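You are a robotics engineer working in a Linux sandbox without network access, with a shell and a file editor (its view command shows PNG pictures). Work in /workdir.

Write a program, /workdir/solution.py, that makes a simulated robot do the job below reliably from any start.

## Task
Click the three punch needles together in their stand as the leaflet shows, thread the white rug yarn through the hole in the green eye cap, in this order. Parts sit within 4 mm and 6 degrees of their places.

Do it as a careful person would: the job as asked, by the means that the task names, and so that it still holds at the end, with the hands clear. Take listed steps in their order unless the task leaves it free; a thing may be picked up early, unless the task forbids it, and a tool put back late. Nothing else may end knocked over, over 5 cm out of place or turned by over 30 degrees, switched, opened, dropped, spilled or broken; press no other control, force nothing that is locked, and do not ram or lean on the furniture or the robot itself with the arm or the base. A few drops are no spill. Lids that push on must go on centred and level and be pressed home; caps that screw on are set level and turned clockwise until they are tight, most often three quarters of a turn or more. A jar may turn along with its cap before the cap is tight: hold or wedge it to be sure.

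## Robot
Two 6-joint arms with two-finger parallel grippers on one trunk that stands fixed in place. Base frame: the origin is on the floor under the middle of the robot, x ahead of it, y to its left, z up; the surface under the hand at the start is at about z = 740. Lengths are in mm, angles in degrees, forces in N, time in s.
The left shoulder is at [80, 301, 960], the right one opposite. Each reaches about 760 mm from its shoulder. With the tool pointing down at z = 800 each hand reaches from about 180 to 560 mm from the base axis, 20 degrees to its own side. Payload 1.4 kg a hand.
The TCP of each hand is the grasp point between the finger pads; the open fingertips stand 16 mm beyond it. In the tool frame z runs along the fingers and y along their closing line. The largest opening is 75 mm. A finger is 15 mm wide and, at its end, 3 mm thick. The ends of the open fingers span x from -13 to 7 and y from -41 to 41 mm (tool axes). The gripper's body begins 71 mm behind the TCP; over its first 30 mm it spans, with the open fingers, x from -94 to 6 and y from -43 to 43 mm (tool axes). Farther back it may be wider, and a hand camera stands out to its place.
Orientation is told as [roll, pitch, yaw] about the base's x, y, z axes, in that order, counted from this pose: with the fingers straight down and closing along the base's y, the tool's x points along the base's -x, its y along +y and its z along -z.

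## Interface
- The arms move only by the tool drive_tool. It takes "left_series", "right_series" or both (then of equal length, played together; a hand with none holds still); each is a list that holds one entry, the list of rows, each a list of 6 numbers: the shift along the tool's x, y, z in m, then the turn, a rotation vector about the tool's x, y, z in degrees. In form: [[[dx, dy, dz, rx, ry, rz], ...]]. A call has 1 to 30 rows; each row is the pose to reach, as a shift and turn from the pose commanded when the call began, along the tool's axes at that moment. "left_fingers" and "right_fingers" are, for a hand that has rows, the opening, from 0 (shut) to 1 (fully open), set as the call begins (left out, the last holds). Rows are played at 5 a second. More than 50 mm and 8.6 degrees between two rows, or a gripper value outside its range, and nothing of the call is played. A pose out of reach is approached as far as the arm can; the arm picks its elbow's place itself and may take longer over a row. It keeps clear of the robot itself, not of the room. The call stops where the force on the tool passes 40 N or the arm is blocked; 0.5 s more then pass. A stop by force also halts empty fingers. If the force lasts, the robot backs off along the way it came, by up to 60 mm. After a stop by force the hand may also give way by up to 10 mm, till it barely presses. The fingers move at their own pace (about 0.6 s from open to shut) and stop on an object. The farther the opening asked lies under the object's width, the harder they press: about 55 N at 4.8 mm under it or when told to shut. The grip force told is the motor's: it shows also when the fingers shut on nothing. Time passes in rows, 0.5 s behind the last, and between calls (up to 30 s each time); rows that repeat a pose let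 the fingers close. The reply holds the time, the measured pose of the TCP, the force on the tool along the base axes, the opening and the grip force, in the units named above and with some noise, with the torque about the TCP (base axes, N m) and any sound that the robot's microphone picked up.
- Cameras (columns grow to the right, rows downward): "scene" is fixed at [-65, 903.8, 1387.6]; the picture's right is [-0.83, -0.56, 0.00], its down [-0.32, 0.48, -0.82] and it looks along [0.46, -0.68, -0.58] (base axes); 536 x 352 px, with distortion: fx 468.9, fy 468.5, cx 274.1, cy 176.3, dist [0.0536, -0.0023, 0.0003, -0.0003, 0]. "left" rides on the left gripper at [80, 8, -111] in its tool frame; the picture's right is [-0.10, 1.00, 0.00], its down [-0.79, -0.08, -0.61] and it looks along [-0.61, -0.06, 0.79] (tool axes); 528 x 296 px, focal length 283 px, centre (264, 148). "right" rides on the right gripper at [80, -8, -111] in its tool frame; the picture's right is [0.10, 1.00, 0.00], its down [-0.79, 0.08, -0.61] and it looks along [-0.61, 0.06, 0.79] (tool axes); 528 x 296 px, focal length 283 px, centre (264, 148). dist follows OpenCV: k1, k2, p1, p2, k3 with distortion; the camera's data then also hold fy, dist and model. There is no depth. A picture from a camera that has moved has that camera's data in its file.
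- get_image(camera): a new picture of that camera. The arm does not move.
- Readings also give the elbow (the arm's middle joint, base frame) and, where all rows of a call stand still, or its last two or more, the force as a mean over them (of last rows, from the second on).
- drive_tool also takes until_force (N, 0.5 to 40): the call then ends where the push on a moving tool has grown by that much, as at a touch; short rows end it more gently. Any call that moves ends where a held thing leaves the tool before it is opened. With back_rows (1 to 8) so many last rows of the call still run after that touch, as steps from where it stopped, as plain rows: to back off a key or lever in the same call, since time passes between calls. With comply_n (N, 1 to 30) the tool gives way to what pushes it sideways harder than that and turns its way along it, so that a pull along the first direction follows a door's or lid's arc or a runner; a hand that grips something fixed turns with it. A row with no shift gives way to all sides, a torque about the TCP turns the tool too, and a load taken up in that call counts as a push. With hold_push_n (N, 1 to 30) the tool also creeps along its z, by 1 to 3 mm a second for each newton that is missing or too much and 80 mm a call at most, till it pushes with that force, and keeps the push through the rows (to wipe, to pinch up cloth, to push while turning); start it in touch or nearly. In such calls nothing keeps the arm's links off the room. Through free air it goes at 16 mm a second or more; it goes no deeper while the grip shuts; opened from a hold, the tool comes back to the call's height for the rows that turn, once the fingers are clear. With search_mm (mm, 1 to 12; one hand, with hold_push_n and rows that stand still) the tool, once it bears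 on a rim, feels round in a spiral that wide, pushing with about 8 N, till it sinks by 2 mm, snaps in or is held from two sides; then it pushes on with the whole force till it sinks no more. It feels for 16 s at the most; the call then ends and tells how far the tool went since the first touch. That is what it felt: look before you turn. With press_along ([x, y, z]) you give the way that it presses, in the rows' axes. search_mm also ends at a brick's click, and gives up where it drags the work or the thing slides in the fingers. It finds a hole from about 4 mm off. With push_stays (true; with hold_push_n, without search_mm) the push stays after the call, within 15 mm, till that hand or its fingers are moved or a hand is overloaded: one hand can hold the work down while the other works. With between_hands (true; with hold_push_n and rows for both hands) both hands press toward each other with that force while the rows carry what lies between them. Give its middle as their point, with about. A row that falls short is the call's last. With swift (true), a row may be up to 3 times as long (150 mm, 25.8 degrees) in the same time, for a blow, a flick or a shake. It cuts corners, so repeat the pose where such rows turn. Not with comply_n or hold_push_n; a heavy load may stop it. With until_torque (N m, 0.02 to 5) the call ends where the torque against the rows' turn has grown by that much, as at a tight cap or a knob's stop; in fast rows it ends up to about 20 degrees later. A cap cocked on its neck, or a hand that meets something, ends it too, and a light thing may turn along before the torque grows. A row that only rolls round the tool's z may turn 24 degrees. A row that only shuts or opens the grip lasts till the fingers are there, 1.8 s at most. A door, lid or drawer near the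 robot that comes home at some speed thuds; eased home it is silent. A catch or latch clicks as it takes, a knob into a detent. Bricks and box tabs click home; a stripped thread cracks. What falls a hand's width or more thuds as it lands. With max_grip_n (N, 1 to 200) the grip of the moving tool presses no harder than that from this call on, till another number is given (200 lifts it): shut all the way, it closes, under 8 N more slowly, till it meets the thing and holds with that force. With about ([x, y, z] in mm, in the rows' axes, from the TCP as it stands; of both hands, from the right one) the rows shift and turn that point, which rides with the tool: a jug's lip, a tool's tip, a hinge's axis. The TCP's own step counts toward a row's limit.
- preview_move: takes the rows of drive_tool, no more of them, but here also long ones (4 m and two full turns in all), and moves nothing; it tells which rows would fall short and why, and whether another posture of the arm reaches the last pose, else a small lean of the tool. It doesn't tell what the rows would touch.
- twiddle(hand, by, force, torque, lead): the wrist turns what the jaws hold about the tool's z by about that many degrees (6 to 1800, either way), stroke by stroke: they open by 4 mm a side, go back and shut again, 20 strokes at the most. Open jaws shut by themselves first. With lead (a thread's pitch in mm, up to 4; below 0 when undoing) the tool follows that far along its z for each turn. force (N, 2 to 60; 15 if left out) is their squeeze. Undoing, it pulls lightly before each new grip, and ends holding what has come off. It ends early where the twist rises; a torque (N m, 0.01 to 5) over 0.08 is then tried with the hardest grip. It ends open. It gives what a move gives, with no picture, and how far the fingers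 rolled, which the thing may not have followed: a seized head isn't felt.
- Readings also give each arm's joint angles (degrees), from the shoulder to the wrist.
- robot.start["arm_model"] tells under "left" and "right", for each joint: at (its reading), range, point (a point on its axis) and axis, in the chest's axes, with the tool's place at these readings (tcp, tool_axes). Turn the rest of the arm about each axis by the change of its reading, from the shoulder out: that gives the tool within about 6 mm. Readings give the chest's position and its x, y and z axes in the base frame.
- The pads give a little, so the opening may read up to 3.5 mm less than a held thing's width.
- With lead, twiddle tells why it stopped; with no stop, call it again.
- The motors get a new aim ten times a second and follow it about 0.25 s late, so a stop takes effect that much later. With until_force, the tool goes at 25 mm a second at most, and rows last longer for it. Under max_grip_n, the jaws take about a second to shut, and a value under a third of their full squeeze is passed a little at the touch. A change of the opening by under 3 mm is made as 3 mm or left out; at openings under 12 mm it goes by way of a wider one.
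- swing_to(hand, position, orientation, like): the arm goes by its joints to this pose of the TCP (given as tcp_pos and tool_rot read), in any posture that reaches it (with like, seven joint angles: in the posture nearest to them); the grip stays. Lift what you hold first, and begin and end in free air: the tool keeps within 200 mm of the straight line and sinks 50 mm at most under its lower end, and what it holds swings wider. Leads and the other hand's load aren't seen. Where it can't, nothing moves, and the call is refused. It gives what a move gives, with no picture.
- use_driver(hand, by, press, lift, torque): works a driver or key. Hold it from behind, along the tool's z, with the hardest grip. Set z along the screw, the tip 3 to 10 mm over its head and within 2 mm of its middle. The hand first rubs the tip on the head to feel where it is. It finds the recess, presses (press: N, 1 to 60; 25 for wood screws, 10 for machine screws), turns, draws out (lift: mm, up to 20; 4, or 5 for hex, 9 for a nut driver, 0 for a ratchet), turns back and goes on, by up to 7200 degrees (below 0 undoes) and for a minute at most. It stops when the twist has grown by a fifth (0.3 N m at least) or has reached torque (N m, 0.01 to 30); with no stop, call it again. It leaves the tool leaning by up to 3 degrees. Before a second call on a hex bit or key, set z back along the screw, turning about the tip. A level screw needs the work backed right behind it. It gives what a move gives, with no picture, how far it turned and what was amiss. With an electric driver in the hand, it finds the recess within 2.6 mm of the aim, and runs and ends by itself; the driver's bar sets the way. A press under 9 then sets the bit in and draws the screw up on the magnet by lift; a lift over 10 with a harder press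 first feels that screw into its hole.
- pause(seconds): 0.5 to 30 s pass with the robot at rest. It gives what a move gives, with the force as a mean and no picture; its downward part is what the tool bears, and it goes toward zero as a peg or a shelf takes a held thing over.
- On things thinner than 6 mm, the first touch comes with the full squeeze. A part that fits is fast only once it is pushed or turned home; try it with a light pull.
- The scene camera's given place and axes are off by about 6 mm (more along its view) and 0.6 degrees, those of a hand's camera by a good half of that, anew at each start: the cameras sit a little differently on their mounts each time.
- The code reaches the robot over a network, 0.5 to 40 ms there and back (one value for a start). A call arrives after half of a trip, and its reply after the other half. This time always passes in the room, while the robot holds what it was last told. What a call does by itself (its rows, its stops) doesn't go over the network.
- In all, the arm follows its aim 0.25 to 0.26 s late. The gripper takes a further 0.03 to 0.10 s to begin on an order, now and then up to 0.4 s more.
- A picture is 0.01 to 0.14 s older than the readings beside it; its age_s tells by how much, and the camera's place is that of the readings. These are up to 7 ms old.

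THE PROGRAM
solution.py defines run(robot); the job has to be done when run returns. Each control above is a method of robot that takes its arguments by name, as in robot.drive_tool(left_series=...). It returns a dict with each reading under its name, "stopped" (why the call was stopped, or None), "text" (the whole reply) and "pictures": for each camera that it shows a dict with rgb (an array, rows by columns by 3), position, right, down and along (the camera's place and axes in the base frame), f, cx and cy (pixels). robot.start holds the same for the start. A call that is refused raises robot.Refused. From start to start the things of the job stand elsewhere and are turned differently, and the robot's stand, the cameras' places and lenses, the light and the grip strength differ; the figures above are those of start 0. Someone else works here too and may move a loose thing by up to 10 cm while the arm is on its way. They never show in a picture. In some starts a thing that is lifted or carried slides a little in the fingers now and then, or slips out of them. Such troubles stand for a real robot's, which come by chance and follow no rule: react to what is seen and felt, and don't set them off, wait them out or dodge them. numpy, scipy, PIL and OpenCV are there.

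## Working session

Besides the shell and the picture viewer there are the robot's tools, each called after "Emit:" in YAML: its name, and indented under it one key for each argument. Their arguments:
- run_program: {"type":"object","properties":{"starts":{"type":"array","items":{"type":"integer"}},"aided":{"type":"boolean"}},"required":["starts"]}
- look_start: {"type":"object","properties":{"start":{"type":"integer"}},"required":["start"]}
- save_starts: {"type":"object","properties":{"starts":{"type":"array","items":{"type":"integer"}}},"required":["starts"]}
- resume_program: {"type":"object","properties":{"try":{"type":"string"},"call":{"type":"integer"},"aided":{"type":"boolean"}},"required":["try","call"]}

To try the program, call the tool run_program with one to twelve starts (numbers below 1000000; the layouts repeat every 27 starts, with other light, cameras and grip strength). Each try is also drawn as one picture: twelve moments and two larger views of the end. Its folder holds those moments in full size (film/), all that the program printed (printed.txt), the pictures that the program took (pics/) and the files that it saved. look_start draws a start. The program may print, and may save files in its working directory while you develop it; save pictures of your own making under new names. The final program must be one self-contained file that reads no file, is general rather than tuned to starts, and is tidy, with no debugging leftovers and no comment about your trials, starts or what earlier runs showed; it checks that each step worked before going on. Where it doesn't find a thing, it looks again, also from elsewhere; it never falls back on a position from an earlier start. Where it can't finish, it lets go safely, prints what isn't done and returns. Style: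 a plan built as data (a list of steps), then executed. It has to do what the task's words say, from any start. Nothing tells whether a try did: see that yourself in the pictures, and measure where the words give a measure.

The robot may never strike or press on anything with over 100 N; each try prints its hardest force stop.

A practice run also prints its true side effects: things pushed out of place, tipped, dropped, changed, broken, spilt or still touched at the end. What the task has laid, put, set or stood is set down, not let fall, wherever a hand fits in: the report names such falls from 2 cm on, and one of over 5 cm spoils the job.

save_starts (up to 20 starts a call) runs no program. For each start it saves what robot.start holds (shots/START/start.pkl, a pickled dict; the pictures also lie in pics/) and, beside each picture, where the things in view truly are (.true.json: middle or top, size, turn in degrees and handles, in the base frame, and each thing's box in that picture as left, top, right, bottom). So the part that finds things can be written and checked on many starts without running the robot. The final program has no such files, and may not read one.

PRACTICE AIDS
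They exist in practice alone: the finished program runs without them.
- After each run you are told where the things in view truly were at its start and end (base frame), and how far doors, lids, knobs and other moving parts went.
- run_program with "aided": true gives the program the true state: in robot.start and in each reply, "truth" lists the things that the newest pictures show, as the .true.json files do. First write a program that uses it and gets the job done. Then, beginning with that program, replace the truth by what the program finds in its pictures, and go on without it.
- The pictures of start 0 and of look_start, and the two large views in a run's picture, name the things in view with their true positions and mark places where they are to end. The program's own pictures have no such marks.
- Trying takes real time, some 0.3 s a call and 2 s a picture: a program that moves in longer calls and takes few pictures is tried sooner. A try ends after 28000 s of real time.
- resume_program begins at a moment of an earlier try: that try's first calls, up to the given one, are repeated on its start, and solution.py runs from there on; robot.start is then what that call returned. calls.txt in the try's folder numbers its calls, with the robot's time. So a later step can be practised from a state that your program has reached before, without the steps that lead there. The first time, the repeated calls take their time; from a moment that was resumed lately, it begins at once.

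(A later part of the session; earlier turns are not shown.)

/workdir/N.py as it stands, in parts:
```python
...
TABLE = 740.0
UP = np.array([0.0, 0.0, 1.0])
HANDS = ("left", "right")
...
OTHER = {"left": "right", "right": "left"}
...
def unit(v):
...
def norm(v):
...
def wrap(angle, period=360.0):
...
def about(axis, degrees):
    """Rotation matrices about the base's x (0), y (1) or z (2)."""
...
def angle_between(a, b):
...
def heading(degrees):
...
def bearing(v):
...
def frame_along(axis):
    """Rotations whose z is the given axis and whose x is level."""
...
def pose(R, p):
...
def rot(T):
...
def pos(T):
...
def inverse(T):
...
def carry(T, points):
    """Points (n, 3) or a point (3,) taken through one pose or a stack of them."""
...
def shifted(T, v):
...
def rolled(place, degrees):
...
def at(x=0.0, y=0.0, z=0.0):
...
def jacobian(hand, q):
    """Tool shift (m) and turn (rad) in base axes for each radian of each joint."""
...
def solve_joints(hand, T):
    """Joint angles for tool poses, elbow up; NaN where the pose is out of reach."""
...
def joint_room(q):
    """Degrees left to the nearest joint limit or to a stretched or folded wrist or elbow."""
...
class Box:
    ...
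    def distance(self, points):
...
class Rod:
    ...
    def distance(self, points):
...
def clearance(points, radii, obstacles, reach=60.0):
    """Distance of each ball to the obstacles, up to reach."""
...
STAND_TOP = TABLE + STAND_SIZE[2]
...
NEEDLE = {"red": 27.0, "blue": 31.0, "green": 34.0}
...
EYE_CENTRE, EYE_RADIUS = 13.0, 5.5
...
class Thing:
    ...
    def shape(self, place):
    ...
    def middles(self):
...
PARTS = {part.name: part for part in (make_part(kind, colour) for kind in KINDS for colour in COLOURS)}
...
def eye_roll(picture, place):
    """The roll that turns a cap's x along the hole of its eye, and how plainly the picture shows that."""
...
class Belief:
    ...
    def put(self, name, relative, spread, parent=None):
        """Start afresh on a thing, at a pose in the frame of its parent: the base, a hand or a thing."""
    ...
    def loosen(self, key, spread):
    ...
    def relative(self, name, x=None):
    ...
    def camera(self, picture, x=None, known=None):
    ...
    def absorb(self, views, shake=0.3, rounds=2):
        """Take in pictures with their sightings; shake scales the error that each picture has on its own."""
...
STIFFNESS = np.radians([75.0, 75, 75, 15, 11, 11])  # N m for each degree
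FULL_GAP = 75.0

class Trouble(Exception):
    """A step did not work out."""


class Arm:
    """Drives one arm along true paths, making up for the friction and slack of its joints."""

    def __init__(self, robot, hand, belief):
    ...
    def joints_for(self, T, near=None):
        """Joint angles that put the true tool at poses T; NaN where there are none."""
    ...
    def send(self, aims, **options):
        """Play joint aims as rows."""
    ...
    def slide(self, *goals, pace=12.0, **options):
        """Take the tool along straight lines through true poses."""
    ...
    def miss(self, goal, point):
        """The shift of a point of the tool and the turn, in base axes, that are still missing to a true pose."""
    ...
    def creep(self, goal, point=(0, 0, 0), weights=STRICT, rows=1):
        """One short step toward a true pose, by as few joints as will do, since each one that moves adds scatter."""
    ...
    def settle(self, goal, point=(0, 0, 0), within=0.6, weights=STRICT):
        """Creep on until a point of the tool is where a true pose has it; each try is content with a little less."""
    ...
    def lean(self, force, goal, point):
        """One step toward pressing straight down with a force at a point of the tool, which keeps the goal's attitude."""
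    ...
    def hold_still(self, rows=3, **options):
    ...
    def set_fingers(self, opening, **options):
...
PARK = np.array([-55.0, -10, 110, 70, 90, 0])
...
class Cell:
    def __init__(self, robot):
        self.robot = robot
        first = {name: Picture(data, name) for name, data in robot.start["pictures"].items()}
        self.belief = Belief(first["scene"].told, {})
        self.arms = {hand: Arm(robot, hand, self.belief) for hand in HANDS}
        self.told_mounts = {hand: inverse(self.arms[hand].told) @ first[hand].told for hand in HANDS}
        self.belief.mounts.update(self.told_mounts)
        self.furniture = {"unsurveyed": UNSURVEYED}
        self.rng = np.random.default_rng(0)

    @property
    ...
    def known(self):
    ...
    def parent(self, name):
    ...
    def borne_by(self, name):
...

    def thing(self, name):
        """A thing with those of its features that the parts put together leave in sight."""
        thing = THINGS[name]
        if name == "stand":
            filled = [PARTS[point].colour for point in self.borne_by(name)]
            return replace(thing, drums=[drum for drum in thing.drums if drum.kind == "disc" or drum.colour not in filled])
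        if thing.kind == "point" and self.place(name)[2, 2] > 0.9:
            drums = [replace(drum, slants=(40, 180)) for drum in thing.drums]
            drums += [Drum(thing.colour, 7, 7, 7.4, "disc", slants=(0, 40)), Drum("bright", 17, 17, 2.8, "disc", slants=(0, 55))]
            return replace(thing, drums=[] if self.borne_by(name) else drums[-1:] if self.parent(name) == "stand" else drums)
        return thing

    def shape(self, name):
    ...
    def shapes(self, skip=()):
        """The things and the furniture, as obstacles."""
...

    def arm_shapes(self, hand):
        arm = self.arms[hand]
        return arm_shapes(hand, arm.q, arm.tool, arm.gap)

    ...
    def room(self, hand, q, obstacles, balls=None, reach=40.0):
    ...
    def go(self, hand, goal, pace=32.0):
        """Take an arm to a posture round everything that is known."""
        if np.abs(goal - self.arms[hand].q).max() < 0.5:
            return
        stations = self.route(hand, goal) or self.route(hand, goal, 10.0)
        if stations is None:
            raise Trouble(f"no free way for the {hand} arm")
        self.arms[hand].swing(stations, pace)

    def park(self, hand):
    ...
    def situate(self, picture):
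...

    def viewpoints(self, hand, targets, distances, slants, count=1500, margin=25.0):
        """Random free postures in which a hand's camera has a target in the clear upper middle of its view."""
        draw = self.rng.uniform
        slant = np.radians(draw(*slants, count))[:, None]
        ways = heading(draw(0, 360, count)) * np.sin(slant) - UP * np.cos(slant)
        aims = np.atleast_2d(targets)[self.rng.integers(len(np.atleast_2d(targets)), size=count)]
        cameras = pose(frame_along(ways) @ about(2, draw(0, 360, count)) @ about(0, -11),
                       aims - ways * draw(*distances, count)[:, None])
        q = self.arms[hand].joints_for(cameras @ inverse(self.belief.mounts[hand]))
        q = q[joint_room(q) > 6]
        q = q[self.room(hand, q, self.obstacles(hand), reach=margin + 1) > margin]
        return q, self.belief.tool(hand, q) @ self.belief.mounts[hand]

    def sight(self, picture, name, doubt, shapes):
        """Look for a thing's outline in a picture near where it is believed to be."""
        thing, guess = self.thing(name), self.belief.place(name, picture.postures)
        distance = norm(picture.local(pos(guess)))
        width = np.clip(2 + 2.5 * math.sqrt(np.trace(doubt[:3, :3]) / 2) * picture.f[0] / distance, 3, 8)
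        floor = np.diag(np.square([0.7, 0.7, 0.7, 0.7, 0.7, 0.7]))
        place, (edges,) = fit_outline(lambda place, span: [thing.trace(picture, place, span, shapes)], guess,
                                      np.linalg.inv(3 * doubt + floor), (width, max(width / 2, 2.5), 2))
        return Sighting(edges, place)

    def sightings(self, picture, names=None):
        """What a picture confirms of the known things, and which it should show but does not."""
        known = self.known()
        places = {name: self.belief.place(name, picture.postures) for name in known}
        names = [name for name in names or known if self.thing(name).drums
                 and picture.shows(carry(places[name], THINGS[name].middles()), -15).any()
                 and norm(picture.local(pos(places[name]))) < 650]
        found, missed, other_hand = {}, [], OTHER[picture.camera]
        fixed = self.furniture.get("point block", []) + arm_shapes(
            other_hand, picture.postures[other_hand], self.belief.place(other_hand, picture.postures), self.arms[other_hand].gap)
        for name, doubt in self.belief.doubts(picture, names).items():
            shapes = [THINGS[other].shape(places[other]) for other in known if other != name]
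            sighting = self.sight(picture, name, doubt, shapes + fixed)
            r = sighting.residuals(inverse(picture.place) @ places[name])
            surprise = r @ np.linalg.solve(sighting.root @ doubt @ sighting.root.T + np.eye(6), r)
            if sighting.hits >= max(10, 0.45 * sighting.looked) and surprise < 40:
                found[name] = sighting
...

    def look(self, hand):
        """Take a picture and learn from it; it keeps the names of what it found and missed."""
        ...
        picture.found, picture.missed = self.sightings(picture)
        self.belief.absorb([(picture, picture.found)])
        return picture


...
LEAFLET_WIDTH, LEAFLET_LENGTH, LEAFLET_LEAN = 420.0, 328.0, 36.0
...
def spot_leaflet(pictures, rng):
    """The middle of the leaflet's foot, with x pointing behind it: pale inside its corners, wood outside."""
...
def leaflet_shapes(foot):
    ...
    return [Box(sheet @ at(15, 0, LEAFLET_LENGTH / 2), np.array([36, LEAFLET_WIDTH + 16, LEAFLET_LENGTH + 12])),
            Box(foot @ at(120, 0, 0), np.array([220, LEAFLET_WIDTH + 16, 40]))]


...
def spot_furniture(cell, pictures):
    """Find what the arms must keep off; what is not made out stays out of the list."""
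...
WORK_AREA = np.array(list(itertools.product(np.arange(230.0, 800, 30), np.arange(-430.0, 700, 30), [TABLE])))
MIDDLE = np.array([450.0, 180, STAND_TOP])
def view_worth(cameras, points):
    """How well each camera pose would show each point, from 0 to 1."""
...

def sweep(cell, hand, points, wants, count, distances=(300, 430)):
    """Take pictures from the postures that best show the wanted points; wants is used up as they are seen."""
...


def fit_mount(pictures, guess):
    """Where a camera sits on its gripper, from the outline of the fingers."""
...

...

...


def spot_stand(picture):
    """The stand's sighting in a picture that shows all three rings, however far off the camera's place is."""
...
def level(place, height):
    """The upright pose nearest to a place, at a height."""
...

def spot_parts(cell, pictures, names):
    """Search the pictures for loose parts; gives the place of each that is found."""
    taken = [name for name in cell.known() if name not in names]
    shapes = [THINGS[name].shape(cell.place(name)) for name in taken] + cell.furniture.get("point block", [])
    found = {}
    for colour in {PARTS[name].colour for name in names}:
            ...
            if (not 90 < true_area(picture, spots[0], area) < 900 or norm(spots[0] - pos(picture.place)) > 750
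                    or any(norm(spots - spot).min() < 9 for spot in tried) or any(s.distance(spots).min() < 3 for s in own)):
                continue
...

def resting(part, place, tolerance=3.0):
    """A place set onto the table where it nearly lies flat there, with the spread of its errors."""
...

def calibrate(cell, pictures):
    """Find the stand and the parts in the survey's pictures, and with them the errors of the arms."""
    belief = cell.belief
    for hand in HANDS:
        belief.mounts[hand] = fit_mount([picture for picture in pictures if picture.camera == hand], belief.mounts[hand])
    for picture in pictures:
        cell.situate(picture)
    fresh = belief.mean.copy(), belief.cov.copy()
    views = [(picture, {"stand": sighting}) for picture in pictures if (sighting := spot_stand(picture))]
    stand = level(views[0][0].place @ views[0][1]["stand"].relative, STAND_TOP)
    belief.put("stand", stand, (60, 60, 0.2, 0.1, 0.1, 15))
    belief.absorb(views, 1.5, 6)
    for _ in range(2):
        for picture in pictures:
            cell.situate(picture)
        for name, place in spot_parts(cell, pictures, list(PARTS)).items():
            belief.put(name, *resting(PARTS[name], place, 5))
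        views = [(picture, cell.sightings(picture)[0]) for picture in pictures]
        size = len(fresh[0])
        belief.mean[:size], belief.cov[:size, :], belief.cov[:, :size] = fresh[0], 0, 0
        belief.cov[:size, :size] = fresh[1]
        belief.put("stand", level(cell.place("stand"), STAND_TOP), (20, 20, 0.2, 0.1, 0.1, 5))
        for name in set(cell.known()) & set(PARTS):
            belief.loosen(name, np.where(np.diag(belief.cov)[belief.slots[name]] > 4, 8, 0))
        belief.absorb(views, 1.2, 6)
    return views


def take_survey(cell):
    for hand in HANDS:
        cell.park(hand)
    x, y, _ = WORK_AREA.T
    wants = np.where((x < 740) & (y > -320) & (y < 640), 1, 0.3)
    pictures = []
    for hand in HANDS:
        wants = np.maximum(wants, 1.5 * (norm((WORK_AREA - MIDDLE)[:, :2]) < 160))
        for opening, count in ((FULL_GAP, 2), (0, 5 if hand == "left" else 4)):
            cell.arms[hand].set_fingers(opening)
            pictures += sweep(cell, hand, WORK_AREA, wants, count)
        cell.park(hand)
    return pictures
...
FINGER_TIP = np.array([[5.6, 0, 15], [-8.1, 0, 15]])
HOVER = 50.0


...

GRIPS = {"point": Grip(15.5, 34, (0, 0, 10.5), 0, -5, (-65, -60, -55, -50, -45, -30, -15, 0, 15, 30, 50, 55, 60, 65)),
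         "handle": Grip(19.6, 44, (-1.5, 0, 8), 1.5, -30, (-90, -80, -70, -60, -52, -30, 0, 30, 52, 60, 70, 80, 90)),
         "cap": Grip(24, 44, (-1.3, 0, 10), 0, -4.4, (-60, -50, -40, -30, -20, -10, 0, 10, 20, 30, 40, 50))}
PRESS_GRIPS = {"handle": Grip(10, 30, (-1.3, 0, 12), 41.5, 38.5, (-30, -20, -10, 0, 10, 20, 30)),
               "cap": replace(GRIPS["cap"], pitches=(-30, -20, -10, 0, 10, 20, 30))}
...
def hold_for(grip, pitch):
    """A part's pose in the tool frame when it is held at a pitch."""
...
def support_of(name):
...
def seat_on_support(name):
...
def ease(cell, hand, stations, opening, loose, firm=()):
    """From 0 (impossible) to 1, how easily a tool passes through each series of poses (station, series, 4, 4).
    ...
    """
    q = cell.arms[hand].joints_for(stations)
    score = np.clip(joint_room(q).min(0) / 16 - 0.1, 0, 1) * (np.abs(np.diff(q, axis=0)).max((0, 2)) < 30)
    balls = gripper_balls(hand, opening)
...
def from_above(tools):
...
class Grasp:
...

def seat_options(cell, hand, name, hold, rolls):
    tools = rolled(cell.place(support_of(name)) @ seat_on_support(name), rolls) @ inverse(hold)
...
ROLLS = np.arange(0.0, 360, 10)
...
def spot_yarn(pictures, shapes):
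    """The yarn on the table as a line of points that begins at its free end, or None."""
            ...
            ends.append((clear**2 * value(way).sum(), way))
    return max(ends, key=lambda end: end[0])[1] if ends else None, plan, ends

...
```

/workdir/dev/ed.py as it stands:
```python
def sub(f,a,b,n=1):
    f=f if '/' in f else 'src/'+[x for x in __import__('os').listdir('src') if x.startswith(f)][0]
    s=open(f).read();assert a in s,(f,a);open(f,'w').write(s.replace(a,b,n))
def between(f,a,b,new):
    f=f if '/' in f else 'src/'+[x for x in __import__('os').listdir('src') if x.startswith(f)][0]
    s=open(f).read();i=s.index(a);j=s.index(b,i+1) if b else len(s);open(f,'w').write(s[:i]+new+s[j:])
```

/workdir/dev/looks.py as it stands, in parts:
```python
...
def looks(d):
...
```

```bash
cd /workdir && export OMP_NUM_THREADS=1 OPENBLAS_NUM_THREADS=1 && cp -r src src_c3 && python3 - <<'E'
import sys;sys.path.insert(0,'dev')
from ed import *
# ---- arm, cell
sub('p6','''class Trouble(Exception):
    """A step did not work out."""
''','''class Trouble(Exception):
    """A step did not work out; undone names what has to be done over because of that."""

    def __init__(self, words, undone=None):
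        super().__init__(words)
        self.undone = undone
''')
sub('p7','''        self.rng = np.random.default_rng(0)
''','''        self.last_seen = {}
        self.yarn, self.yarn_hand = None, None
        self.rng = np.random.default_rng(0)
''')
sub('p7','''    def thing(self, name):''','''    def forget(self, name):
        """Give up a part's place, and the places of those on it."""
        for other in self.borne_by(name):
            self.forget(other)
        self.last_seen[name] = pos(self.place(name))
        del self.belief.frames[name]

    def thing(self, name):''')
sub('p7','''        if np.abs(goal - self.arms[hand].q).max() < 0.5:''','''        if joint_room(goal) < -1.5:
            raise Trouble(f"the {hand} arm cannot reach there")
        if np.abs(goal - self.arms[hand].q).max() < 0.5:''')
between('p7','    def viewpoints(','    def sight(','''    def viewpoints(self, hand, targets, distances, slants, count, obstacles, margin=25.0):
        """Random free postures in which a hand's camera has a target in the clear upper middle of its view."""
        draw = self.rng.uniform
        slant = np.radians(draw(*slants, count))[:, None]
        ways = heading(draw(0, 360, count)) * np.sin(slant) - UP * np.cos(slant)
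        aims = np.atleast_2d(targets)[self.rng.integers(len(np.atleast_2d(targets)), size=count)]
        cameras = pose(frame_along(ways) @ about(2, draw(0, 360, count)) @ about(0, -11),
                       aims - ways * draw(*distances, count)[:, None])
        tools = cameras @ inverse(self.belief.mounts[hand])
        q = self.arms[hand].joints_for(tools[joint_room(solve_joints(hand, tools)) > 0][:2500])
        q = q[joint_room(q) > 6]
        q = q[self.room(hand, q, obstacles, reach=margin + 1) > margin]
        return q, self.belief.tool(hand, q) @ self.belief.mounts[hand]

    def view(self, target, slants, hands=HANDS, rate=lambda sights: 1, keep_off=()):
        """Look at a spot from close by along a free line of sight; rate weighs the lines.

        With both hands to choose from, the one that is not used is parked.
        """
        offers = []
        for hand in hands:
            obstacles = [*(self.shapes() if len(hands) > 1 else self.obstacles(hand)), *keep_off]
            q, cameras = self.viewpoints(hand, target, (115, 330), slants, 15000, obstacles, 20.0)
            sights, distances = unit(target - pos(cameras)), norm(target - pos(cameras))
            lines = target - sights[:, None] * np.arange(40.0, 120, 8)[:, None]
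            scores = np.clip(clearance(lines, 0, obstacles, 15).min(-1) / 12, 0.01, 1) * rate(sights) / distances
            scores /= 1 + norm(q - self.arms[hand].q) / 500
            offers += [(scores[k], hand, q[k]) for k in np.argsort(-scores)[:1]]
        if not offers:
            raise Trouble("no camera can be brought near")
        _, hand, q = max(offers, key=lambda offer: offer[0])
        if len(hands) > 1:
            self.park(OTHER[hand])
        self.go(hand, q)
        return self.look(hand)

''')
sub('p7','''        self.belief.absorb([(picture, picture.found)])''','''        if picture.found:
            self.belief.absorb([(picture, picture.found)])''')
sub('p7','''        fixed = self.furniture.get("point block", []) + arm_shapes(''','''        fixed = self.screens() + arm_shapes(''')
sub('p7','''    def arm_shapes(self, hand):''','''    def screens(self):
        """The furniture that can hide a part from a camera."""
        return self.furniture.get("point block", []) + self.furniture.get("leaflet", [])[:1]

    def arm_shapes(self, hand):''')
# ---- survey
between('p8_s','def sweep(','def fit_mount(','''def sweep(cell, points, wants, count, distances=(280, 400), hands=HANDS):
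    """Take pictures from the postures that best show the wanted points; wants is used up as they are seen."""
    options = [cell.viewpoints(hand, points, distances, (0, 45), 8000, cell.shapes()) for hand in hands]
    owner = np.repeat(hands, [len(q) for q, _ in options])
    q, cameras = (np.concatenate(part) for part in zip(*options))
    worth, chosen = np.vstack([view_worth(some, points) for some in np.array_split(cameras, 20)], dtype=np.float32), []
    for _ in range(min(count, len(q))):
        apart = [np.minimum(1, 0.3 + norm(q[:, 3:] - q[k, 3:]) / 90) * (norm(pos(cameras) - pos(cameras[k])) > 60)
                 for k in chosen]
        chosen.append(np.argmax(worth @ wants * np.min(apart + [np.ones(len(q))], 0)))
        wants *= 1 - 0.6 * worth[chosen[-1]]
    pictures = []
    for hand in sorted(set(owner[chosen]), key=lambda hand: -norm(cell.arms[hand].q - PARK)):
        cell.park(OTHER[hand])
        own = [k for k in chosen if owner[k] == hand]
        while own:
            own.sort(key=lambda k: -norm(q[k] - cell.arms[hand].q))
            cell.go(str(hand), q[own.pop()])
            pictures.append(cell.look(str(hand)))
    return pictures


def searches(cell, near):
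    """Ever more pictures: round a place, if there is one, and then of the whole table."""
    pictures = []
    for radius, count in ((130, 4), (math.inf, 12), (math.inf, 12))[near is None:]:
        points = WORK_AREA if radius == math.inf else near * [1, 1, 0] + TABLE * UP + cell.rng.uniform(-radius, radius, (150, 3)) * [1, 1, 0]
        for arm in cell.arms.values():
            if arm.opening > 0:
                arm.set_fingers(0)
        pictures = pictures[-12:] + sweep(cell, points, np.ones(len(points)), count, (220, 340))
        yield pictures


''')
sub('p8_s','''+ cell.furniture.get("point block", [])
    found = {}''','''+ cell.screens()
    found = {}''')
sub('p8_s','''                    or any(norm(spots - spot).min() < 9''','''                    or not on_work_area(cell, spots[0]) or any(norm(spots - spot).min() < 9''')
sub('p8_s','''def spot_parts(''','''def on_work_area(cell, spot):
    """Whether a spot on the table is before the robot and not behind the leaflet."""
    hidden = [shape.distance(spot) < -3 for shape in cell.furniture.get("leaflet", [])[1:]]
    return norm(WORK_AREA - spot).min() < 70 and not any(hidden)


def spot_parts(''')
between('p8_s','def resting(','def calibrate(','''def lying(part, spots, bearings):
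    """Poses in which a part rests flat on the table: a cap upright, the others on their sides."""
    tilt, height = {"point": (90, 8), "handle": (92.5, 13), "cap": (0, 6.5)}[part.kind]
    return pose(about(2, bearings + 90) @ about(0, tilt), spots * [1, 1, 0] + (TABLE + height) * UP)


def resting(part, place, tolerance=3.0):
    """A place set onto the table where it nearly lies flat there, with the spread of its errors."""
    axis = rot(place)[:, 2]
    flat = lying(part, pos(place), bearing(axis))
    if angle_between(axis, rot(flat)[:, 2]) < (12 if part.kind == "cap" else 5) and abs(flat[2, 3] - place[2, 3]) < tolerance:
        return flat, (3, 3, 0.05, 0.05, 0.05, 0.01) if part.kind == "cap" else (3, 0.1, 3, 0.4, 4, 0.01)
    return pose(frame_along(axis), pos(place)), (3, 3, 3, 4, 4, 0.01)


''')
between('p8_s','def calibrate(',None,'''def calibrate(cell, pictures):
    """Find the stand, the furniture and the parts in the survey's pictures, and with them the errors of the arms."""
    belief = cell.belief
    for hand in HANDS:
        belief.mounts[hand] = fit_mount([picture for picture in pictures if picture.camera == hand], belief.mounts[hand])
    for picture in pictures:
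        cell.situate(picture)
    fresh = belief.mean.copy(), belief.cov.copy()
    views = [(picture, {"stand": sighting}) for picture in pictures if (sighting := spot_stand(picture))]
    if len({picture.camera for picture, _ in views}) < len(HANDS):
        raise Trouble("the stand is not in sight of both hands")
    stand = level(views[0][0].place @ views[0][1]["stand"].relative, STAND_TOP)
    belief.put("stand", stand, (60, 60, 0.2, 0.1, 0.1, 15))
    belief.absorb(views, 1.5, 6)
    for _ in range(2):
        for picture in pictures:
            cell.situate(picture)
        cell.furniture = {"leaflet": leaflet_shapes(spot_leaflet(pictures, cell.rng)[0])}
        for name, place in spot_parts(cell, pictures, list(PARTS)).items():
            belief.put(name, *resting(PARTS[name], place, 5))
        views = [(picture, cell.sightings(picture)[0]) for picture in pictures]
        size = len(fresh[0])
        belief.mean[:size], belief.cov[:size, :], belief.cov[:, :size] = fresh[0], 0, 0
        belief.cov[:size, :size] = fresh[1]
        belief.put("stand", level(cell.place("stand"), STAND_TOP), (20, 20, 0.2, 0.1, 0.1, 5))
        for name in set(cell.known()) & set(PARTS):
            belief.loosen(name, np.where(np.diag(belief.cov)[belief.slots[name]] > 4, 8, 0))
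        belief.absorb(views, 1.2, 6)
    cell.furniture = spot_furniture(cell, pictures)
    cell.yarn = spot_yarn(pictures, [cell.shape("stand")])
    return views


def take_survey(cell):
    """Pictures of the whole table, and by each hand of its middle, with open and with shut fingers."""
    x, y, _ = WORK_AREA.T
    wants, pictures = np.where((x < 760) & (y > -350) & (y < 660), 1, 0.3), []
    for hand in HANDS:
        cell.park(hand)
    for hand in HANDS:
        middle = 1.0 * (norm((WORK_AREA - MIDDLE)[:, :2]) < 190)
        for opening in (FULL_GAP, 0):
            cell.arms[hand].set_fingers(opening)
            pictures += sweep(cell, WORK_AREA[middle > 0], middle[middle > 0], 2, (300, 430), (hand,))
    wants *= np.prod(1 - 0.6 * view_worth(np.array([picture.place for picture in pictures]), WORK_AREA), 0)
    return pictures + sweep(cell, WORK_AREA, wants, 12)


def survey(cell):
    """Learn where everything is."""
    calibrate(cell, take_survey(cell))


def note_parts(cell, pictures, name):
    """Look for a part in pictures, along with any of its colour whose place is not known."""
    names = [other for other in PARTS if other == name or other not in cell.known()]
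    found = spot_parts(cell, pictures, names)
    for other, place in found.items():
        for mistaken in cell.known():
            if mistaken in PARTS and cell.parent(mistaken) is None and norm(pos(cell.place(mistaken)) - pos(place)) < 12:
                cell.forget(mistaken)
        cell.belief.put(other, *resting(PARTS[other], place))
    if found:
        cell.belief.absorb([(picture, cell.sightings(picture, list(found))[0]) for picture in pictures], 1.0, 4)
    return name in found


def from_elsewhere(picture, target):
    """A rating of lines of sight that likes those far from the one of a picture."""
    return lambda sights: np.minimum(angle_between(sights, target - pos(picture.place)) / 35, 1) ** 2


def confirm_part(cell, name):
    """Make a loose part out afresh in two close pictures, or forget it."""
    target = pos(cell.place(name))
    pictures = [cell.view(target, (0, 40))]
    pictures.append(cell.view(target, (0, 50), (pictures[0].camera,), from_elsewhere(pictures[0], target)))
    if note_parts(cell, pictures, name) and norm(pos(cell.place(name)) - target) < 45:
        return True
    if name in cell.known():
        cell.forget(name)
    return False


def locate(cell, name):
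    """Find a loose part: where it was, round there, or anywhere on the table."""
    if name in cell.known() and confirm_part(cell, name):
        return
    for pictures in searches(cell, cell.last_seen.get(name)):
        if note_parts(cell, pictures, name) and confirm_part(cell, name):
            return
    raise Trouble(f"the {name} is not to be found")
''')
sub('p8_a','''Box(foot @ at(120, 0, 0), np.array([220, LEAFLET_WIDTH + 16, 40]))''','''Box(foot @ at(205, 0, 0), np.array([400, LEAFLET_WIDTH + 16, 40]))''')
# ---- grasps
sub('p9','''(-65, -60, -55, -50, -45, -30, -15, 0, 15, 30, 50, 55, 60, 65))''','''(-90, -75, -65, -60, -55, -50, -45, -30, -15, 0, 15, 30, 50, 55, 60, 65, 75, 90))''')
sub('p9','HOVER = 50.0','HOVER = 50.0\nROLLS = np.arange(0.0, 360, 10)')
between('p9','def seat_options(',None,'''def seat_options(cell, hand, name, hold):
    """The ease of seating a held part at each roll."""
    tools = rolled(cell.place(support_of(name)) @ seat_on_support(name), ROLLS) @ inverse(hold)
    return ease(cell, hand, from_above(tools), GRIPS[PARTS[name].kind].opening,
                cell.shapes([name, "stand"]), [cell.shape("stand")])


def pick_options(cell, hand, name, places, hold):
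    """The ease of taking a part from each of some places, or of laying it there."""
    tools = places @ inverse(hold)
    scores = np.clip(1 - 2 * np.abs(tools[:, 2, 1]), 0, 1)
    scores[scores > 0] *= ease(cell, hand, from_above(tools[scores > 0]), GRIPS[PARTS[name].kind].opening, cell.shapes([name]))
    return scores


def seat_table(cell, name):
    """For each hand and pitch, the ease of seating a part that was taken at each roll."""
    grip, table = GRIPS[PARTS[name].kind], {}
    for hand, pitch in itertools.product(HANDS, grip.pitches):
        scores = seat_options(cell, hand, name, hold_for(grip, pitch))
        scores = np.minimum(scores, ndimage.uniform_filter1d(scores, 3, mode="wrap"))
        table[hand, pitch] = np.maximum(scores, np.roll(scores, len(ROLLS) // 2) if PARTS[name].kind == "cap" else scores.max())
    return table


def pick_grasps(cell, name):
    """The grasps by which a part can be taken from where it is, the easiest first."""
    grip, places, grasps = GRIPS[PARTS[name].kind], rolled(cell.place(name), ROLLS), []
    for hand, pitch in itertools.product(HANDS, grip.pitches):
        scores = pick_options(cell, hand, name, places, hold_for(grip, pitch))
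        grasps += [Grasp(hand, pitch, roll, score) for roll, score in zip(ROLLS, scores) if score > 0]
    return sorted(grasps, key=lambda grasp: -grasp.score)


def both(first, second):
    """The ease of doing two things."""
    return np.minimum(first, second) + 0.2 * first * second


def best_direct(grasps, table):
    """The grasp that serves best both to pick a part up and to seat it."""
    return max((replace(grasp, score=both(grasp.score, table[grasp.hand, grasp.pitch][round(grasp.roll / 10)]))
                for grasp in grasps), key=lambda grasp: grasp.score)


def free_spots(cell, count, room, skip=()):
    """Random spots on the middle of the table with so much room round them."""
    spots = cell.rng.uniform([270, -200, TABLE + 8], [600, 580, TABLE + 8], (count, 3))
    return spots[clearance(spots, 0, cell.shapes(skip), room + 1) > room]


def relay_places(cell, name, table):
    """Free places on the table from which a part could be taken and seated, and how easily."""
    part, grip, places, scores = PARTS[name], GRIPS[PARTS[name].kind], [], []
    for hand in HANDS:
        for pitch in sorted(grip.pitches, key=lambda pitch: -table[hand, pitch].max())[:4]:
            spots = free_spots(cell, 900, 20 - part.stages[0, 0], [name])
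            if cell.yarn is not None:
                spots = spots[norm(spots[:, None] - cell.yarn[::3]).min(-1) > 55]
            rolls = cell.rng.choice(ROLLS if part.kind == "cap" else [90, 270], len(spots))
            places.append(lying(part, spots, cell.rng.uniform(0, 360, len(spots))))
            scores.append(both(pick_options(cell, hand, name, rolled(places[-1], rolls), hold_for(grip, pitch)),
                               table[hand, pitch][np.round(rolls / 10).astype(int)]))
    return np.concatenate(places), np.concatenate(scores)


def plan_laying(cell, hand, name, hold, roll, places, scores):
    """The score and the pose of the best of some rated places for laying a part down that is held so."""
    best = np.argsort(-scores)[:400]
    rolls = np.array([roll, roll + 180] if PARTS[name].kind == "cap" else [90, 270])
    places = rolled(places[best, None], rolls).reshape(-1, 4, 4)
    scores = both(np.repeat(scores[best], 2) + 0.02, pick_options(cell, hand, name, places, hold))
    scores /= 1 + norm(pos(places) - pos(cell.place(name))) / 2500
    return scores.max(), places[scores.argmax()]


def plan_relay(cell, name, grasps, table):
    """The best grasp for moving a part to where it can be taken better, and that place."""
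    rated, offers, tried = relay_places(cell, name, table), [], set()
    for grasp in grasps:
        if (sort := (grasp.hand, grasp.pitch // 25, grasp.roll // 90)) not in tried and len(tried) < 10:
            tried.add(sort)
            score, place = plan_laying(cell, grasp.hand, name, hold_for(GRIPS[PARTS[name].kind], grasp.pitch), grasp.roll, *rated)
            offers.append((replace(grasp, score=both(grasp.score, score)), place))
    return max(offers, key=lambda offer: offer[0].score)


def plan_press(cell, name):
    """The grasp from above in which pressing down bends an arm least."""
    grip, place, grasps = PRESS_GRIPS[PARTS[name].kind], cell.place(name), []
    for hand, pitch in itertools.product(HANDS, grip.pitches):
        tools = rolled(place, ROLLS) @ inverse(hold_for(grip, pitch))
        scores = ease(cell, hand, from_above(tools), grip.opening, cell.shapes([name, "stand"]), [cell.shape("stand")])
        for roll, score, tool in zip(ROLLS[scores > 0], scores[scores > 0], tools[scores > 0]):
            bend = np.abs(jacobian(hand, cell.arms[hand].joints_for(tool))[2] / STIFFNESS)
            grasps.append(Grasp(hand, pitch, roll, score / (1 + 5 * norm(bend)) / (1 + abs(pitch) / 60)))
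    if not grasps:
        raise Trouble(f"no hand can get over the {name}")
    return max(grasps, key=lambda grasp: grasp.score * cell.rng.uniform(0.9, 1))
''')
sub('p9','''    q = cell.arms[hand].joints_for(stations)
''','''    if not stations.size:
        return np.zeros(0)
    q = cell.arms[hand].joints_for(stations)
''')
sub('pb','''    return max(ends, key=lambda end: end[0])[1] if ends else None, plan, ends''','''    return max(ends, key=lambda end: end[0])[1] if ends else None''')
E
cat > src/pa_steps.py <<'E'
# ---------------------------------------------------------------- taking, seating and clicking a part

PRESS_FORCES = (5, 9, 12, 15, 17, 19, 21, 24, 27, 30, 30)
EASY_ENOUGH = 0.22


def read_eye(cell, name):
    """Look at a cap from above and turn its frame along the hole of its eye."""
    target = carry(cell.place(name), EYE_CENTRE * UP)
    picture = cell.view(target, (0, 40), rate=lambda sights: 1 / (1 + (angle_between(sights, -UP) / 12) ** 2))
    if name not in picture.found:
        return False
    cell.belief.roll(name, eye_roll(picture, cell.place(name))[0])
    return True


def close_on(cell, name, grasp, grip):
    """Come down round a part, looking at it on the way, and shut the fingers on it."""
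    hand, arm, hold = grasp.hand, cell.arms[grasp.hand], hold_for(grip, grasp.pitch)

    def target(height):
        return shifted(rolled(cell.place(name), grasp.roll) @ inverse(hold), height * UP)

    cell.park(OTHER[hand])
    arm.set_fingers(grip.opening)
    cell.go(hand, arm.joints_for(target(HOVER)))
    if name in cell.look(hand).missed and cell.parent(name) is None:
        raise Trouble(f"the {name} is not where it was")
    arm.slide(target(10))
    cell.look(hand)
    arm.slide(target(1), free=False)
    arm.settle(target(0), grip.pad, 1.0)
    arm.set_fingers(0)
    arm.hold_still(2)
    if not -3.5 < arm.gap - grip.width < 1.5:
        raise Trouble(f"the fingers did not shut on the {name}")


def let_go(cell, hand, opening):
    """Open a hand and lift it clear."""
    arm = cell.arms[hand]
    arm.set_fingers(opening)
    arm.slide(shifted(arm.tool, HOVER * UP))


def check_hold(cell, name):
    """Make sure that a part is still in the fingers, and allow for its having slid."""
    hand = cell.parent(name)
    if cell.arms[hand].gap < GRIPS[PARTS[name].kind].width / 3:
        cell.forget(name)
        raise Trouble(f"the {name} slipped out of the fingers")
    cell.belief.loosen(name, (0.5, 0.05, 0.5, 0.1, 1.5, 0))


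def pick(cell, name, grasp):
    arm = cell.arms[grasp.hand]
    close_on(cell, name, grasp, GRIPS[PARTS[name].kind])
    hold = inverse(arm.tool) @ rolled(cell.place(name), grasp.roll)
    hold = pose(about(1, math.degrees(math.atan2(hold[0, 2], hold[2, 2]))), pos(hold) * [1, 0, 1])
    cell.belief.put(name, hold, (1, 0.4, 1, 0.7, 3, 0.01), grasp.hand)
    arm.slide(shifted(arm.tool, HOVER * UP))
    check_hold(cell, name)
    cell.look(grasp.hand)


def sink(arm, target, point, down_to):
    """Lower a point of the tool in short steps to a height over its target; tells whether it got there."""
    for _ in range(14):
        height = -arm.miss(target(0), point)[2]
        if height < down_to:
            return True
        if arm.force[2] > 7:
            break
        arm.creep(target(max(height - 2.5, down_to - 1.2)), point)
    return height < down_to + 1.5


def lay_down(cell, name, place):
    """Set a held part down on the table."""
    hand, part = cell.parent(name), PARTS[name]
    arm = cell.arms[hand]

    def target(height):
        return shifted(place @ inverse(cell.belief.relative(name)), height * UP)

    cell.go(hand, arm.joints_for(target(HOVER)))
    check_hold(cell, name)
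    cell.look(hand)
    arm.slide(target(6))
    sink(arm, target, GRIPS[part.kind].pad, 1.2)
    cell.belief.put(name, *resting(part, place))
    let_go(cell, hand, GRIPS[part.kind].opening)


def seat(cell, name, roll):
    """Lower a held part onto what it belongs on, watched by the other hand's camera, and let go of it."""
    hand, part, support = cell.parent(name), PARTS[name], support_of(name)
    arm, watcher = cell.arms[hand], OTHER[hand]
    scores = seat_options(cell, hand, name, cell.belief.relative(name))
    scores = ndimage.uniform_filter1d(scores, 3, mode="wrap") * (scores > 0)
    roll = ROLLS[np.argmax(scores * (ROLLS % 180 == roll % 180) if part.kind == "cap" else scores)]
    enter = {"point": NEEDLE[part.colour], "handle": 10, "cap": 7}[part.kind]

    def target(height):
        place = rolled(cell.place(support) @ seat_on_support(name), roll)
        return shifted(place @ inverse(cell.belief.relative(name)), height * UP)

    def mouth():
        return carry(cell.belief.relative(name), [0, 0, part.stages[0, 0]])

    cell.go(hand, arm.joints_for(target(enter + 25)))
    for _ in range(3):
        check_hold(cell, name)
        pictures = [cell.look(hand)]
        arm.slide(target(enter + 12))
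        spot, own = carry(arm.tool, mouth()) - 6 * UP, pos(pictures[0].place)
        pictures.append(cell.view(spot, (45, 80), (watcher,), lambda sights: 0.3 + norm(np.cross(sights, unit(spot - own))) ** 2,
                                  arm_shapes(hand, arm.joints_for(target(0)), target(0), GRIPS[part.kind].opening)))
        if not any(name in picture.found for picture in pictures):
            raise Trouble(f"the {name} does not sit in the fingers as it did")
        if not any("stand" in picture.found for picture in pictures):
            raise Trouble("the stand is not where it was", "stand")
        for _ in range(2):
            arm.settle(target(enter + 4), mouth(), 0.8)
            check_hold(cell, name)
            cell.look(watcher)
            cell.look(hand)
        arm.settle(target(enter + 3), mouth(), 1.0)
        if part.kind == "point":
            arm.slide(target(enter - 7), free=False, pace=4)
            if -arm.miss(target(enter - 7), mouth())[2] < 4:
                arm.slide(target(5), free=False, pace=6)
        if sink(arm, target, mouth(), 7 if part.kind == "point" else 2.2):
            break
        arm.slide(target(enter + 15))
    else:
        raise Trouble(f"the {name} does not go on")
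    check_hold(cell, name)
    arm.set_fingers(GRIPS[part.kind].opening)
    cell.belief.put(name, seat_on_support(name), (0.3, 0.3, 0.1 if part.kind == "point" else 1, 0.5, 0.5, 0.01), support)
    cell.park(watcher)
    arm.slide(shifted(arm.tool, HOVER * UP))


def check_seated(cell, name):
    """Make sure by sight that a part stands in its place."""
    target, rate = carry(cell.place(name), cell.thing(name).middles().mean(0)), lambda sights: 1
    for _ in range(3):
        picture = cell.view(target, (0, 35) if PARTS[name].kind == "point" else (45, 70), rate=rate)
        if name in picture.found:
            return
        rate = from_elsewhere(picture, target)
    cell.forget(name)
    raise Trouble(f"the {name} is not in its place", name)


def set_in_place(cell, name):
    """Take a part, if need be by way of a better place on the table, and seat it."""
    for relays_left in (2, 1, 0):
        locate(cell, name)
        if PARTS[name].kind == "cap":
            read_eye(cell, name)
        grasps, table = pick_grasps(cell, name), seat_table(cell, name)
        if not grasps:
            raise Trouble(f"no hand can get at the {name}")
        grasp = best_direct(grasps, table)
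        if grasp.score > EASY_ENOUGH or not relays_left:
            break
        carrier, place = plan_relay(cell, name, grasps, table)
        if carrier.score < 1.5 * grasp.score:
            break
        pick(cell, name, carrier)
        lay_down(cell, name, place)
    if grasp.score <= 0:
        raise Trouble(f"no hand can both take and seat the {name}")
    pick(cell, name, grasp)
    seat(cell, name, grasp.roll)
    check_seated(cell, name)


def click(cell, name):
    """Press a part home until it is heard to snap in."""
    grasp, grip = plan_press(cell, name), PRESS_GRIPS[PARTS[name].kind]
    arm = cell.arms[grasp.hand]
    close_on(cell, name, grasp, grip)
    rest, goal, snaps = arm.aim.copy(), arm.tool, arm.snaps
    for force in PRESS_FORCES:
        arm.lean(force, goal, grip.pad)
        if arm.snaps > snaps:
            break
    arm.send(np.linspace(arm.aim, rest, 6)[1:])
    let_go(cell, grasp.hand, grip.opening)
    cell.belief.put(name, seat_on_support(name), (0.2, 0.2, 0.2, 0.3, 0.3, 0.01), support_of(name))
    if arm.snaps == snaps:
        check_seated(cell, name)
        raise Trouble(f"the {name} did not click")


def eye_error(cell, name):
    """By how many degrees a cap's eye is turned from standing across the stand, as the middle one of three looks."""
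    errors = []
    for _ in range(5):
        if len(errors) < 3 and read_eye(cell, name):
            errors.append(bearing(rot(cell.place(name))[:, 0]) - bearing(rot(cell.place("stand"))[:, 0]))
    if not errors:
        check_seated(cell, name)
        raise Trouble(f"the eye of the {name} cannot be made out")
    cell.belief.put(name, seat_on_support(name), (0.2, 0.2, 0.2, 0.3, 0.3, 0.01), support_of(name))
    return wrap(errors[0] + np.median(wrap(np.subtract(errors, errors[0]), 180)), 180)


def square_eye(cell, name):
    """Turn a needle by its cap until the eye stands as the leaflet shows it."""
    grip = PRESS_GRIPS["cap"]
    for allowed in (2.2, 2.5, 3, 3.5):
        error = eye_error(cell, name)
        if abs(error) < allowed:
            return
        grasp = plan_press(cell, name)
        arm = cell.arms[grasp.hand]
        close_on(cell, name, grasp, grip)
        pivot = at(*carry(arm.tool, grip.pad))
        turns = np.linspace(0, -np.clip(error, -20, 20), 2 + int(min(abs(error), 20) / 5))[1:]
        for goal in rolled(pivot, turns) @ inverse(pivot) @ arm.tool:
            arm.creep(goal, grip.pad, rows=4)
        let_go(cell, grasp.hand, grip.opening)
    raise Trouble(f"the eye of the {name} does not come square")
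E
```

```text
(no output)
```

```bash
cd /workdir && ls && wc -l src/*.py && cat build.py
```

```text
N.py
__pycache__
build.py
cal2_0.pkl
cal2_18.pkl
cal2_22.pkl
cal2_5.pkl
cal2_6.pkl
cal2_9.pkl
cal_0.pkl
cal_18.pkl
cal_22.pkl
cal_5.pkl
cal_6.pkl
cal_9.pkl
dev
kin.py
kin0.py
mont.py
pics
plot.py
runs
shots
solution.py
src
src_c3
start0
t1.py
truth.py
v
    13 src/p0_head.py
   211 src/p1_geom.py
   117 src/p2_room.py
   303 src/p3_sight.py
    84 src/p4_things.py
   122 src/p5_belief.py
   168 src/p6_arm.py
   240 src/p7_cell.py
   154 src/p8_a_furniture.py
   297 src/p8_survey.py
   175 src/p9_grasps.py
   227 src/pa_steps.py
   103 src/pb_yarn.py
    71 src/pc_thread.py
  2285 total
import glob,sys,re
def source(upto=None):
    return '\n\n'.join(open(f).read().rstrip('\n')+'\n' for f in sorted(glob.glob('/workdir/src/p*.py')))
if __name__=='__main__':
    src=source()
    open('/workdir/N.py','w').write(src)
    if len(sys.argv)>1 and sys.argv[1]=='final': open('/workdir/solution.py','w').write(src)
    elif len(sys.argv)>1: open('/workdir/solution.py','w').write(src+'\n\n'+open('/workdir/dev/rec.py').read()+'\n\n'+'\n\n'.join(open(f).read() for f in sys.argv[1:]))
```

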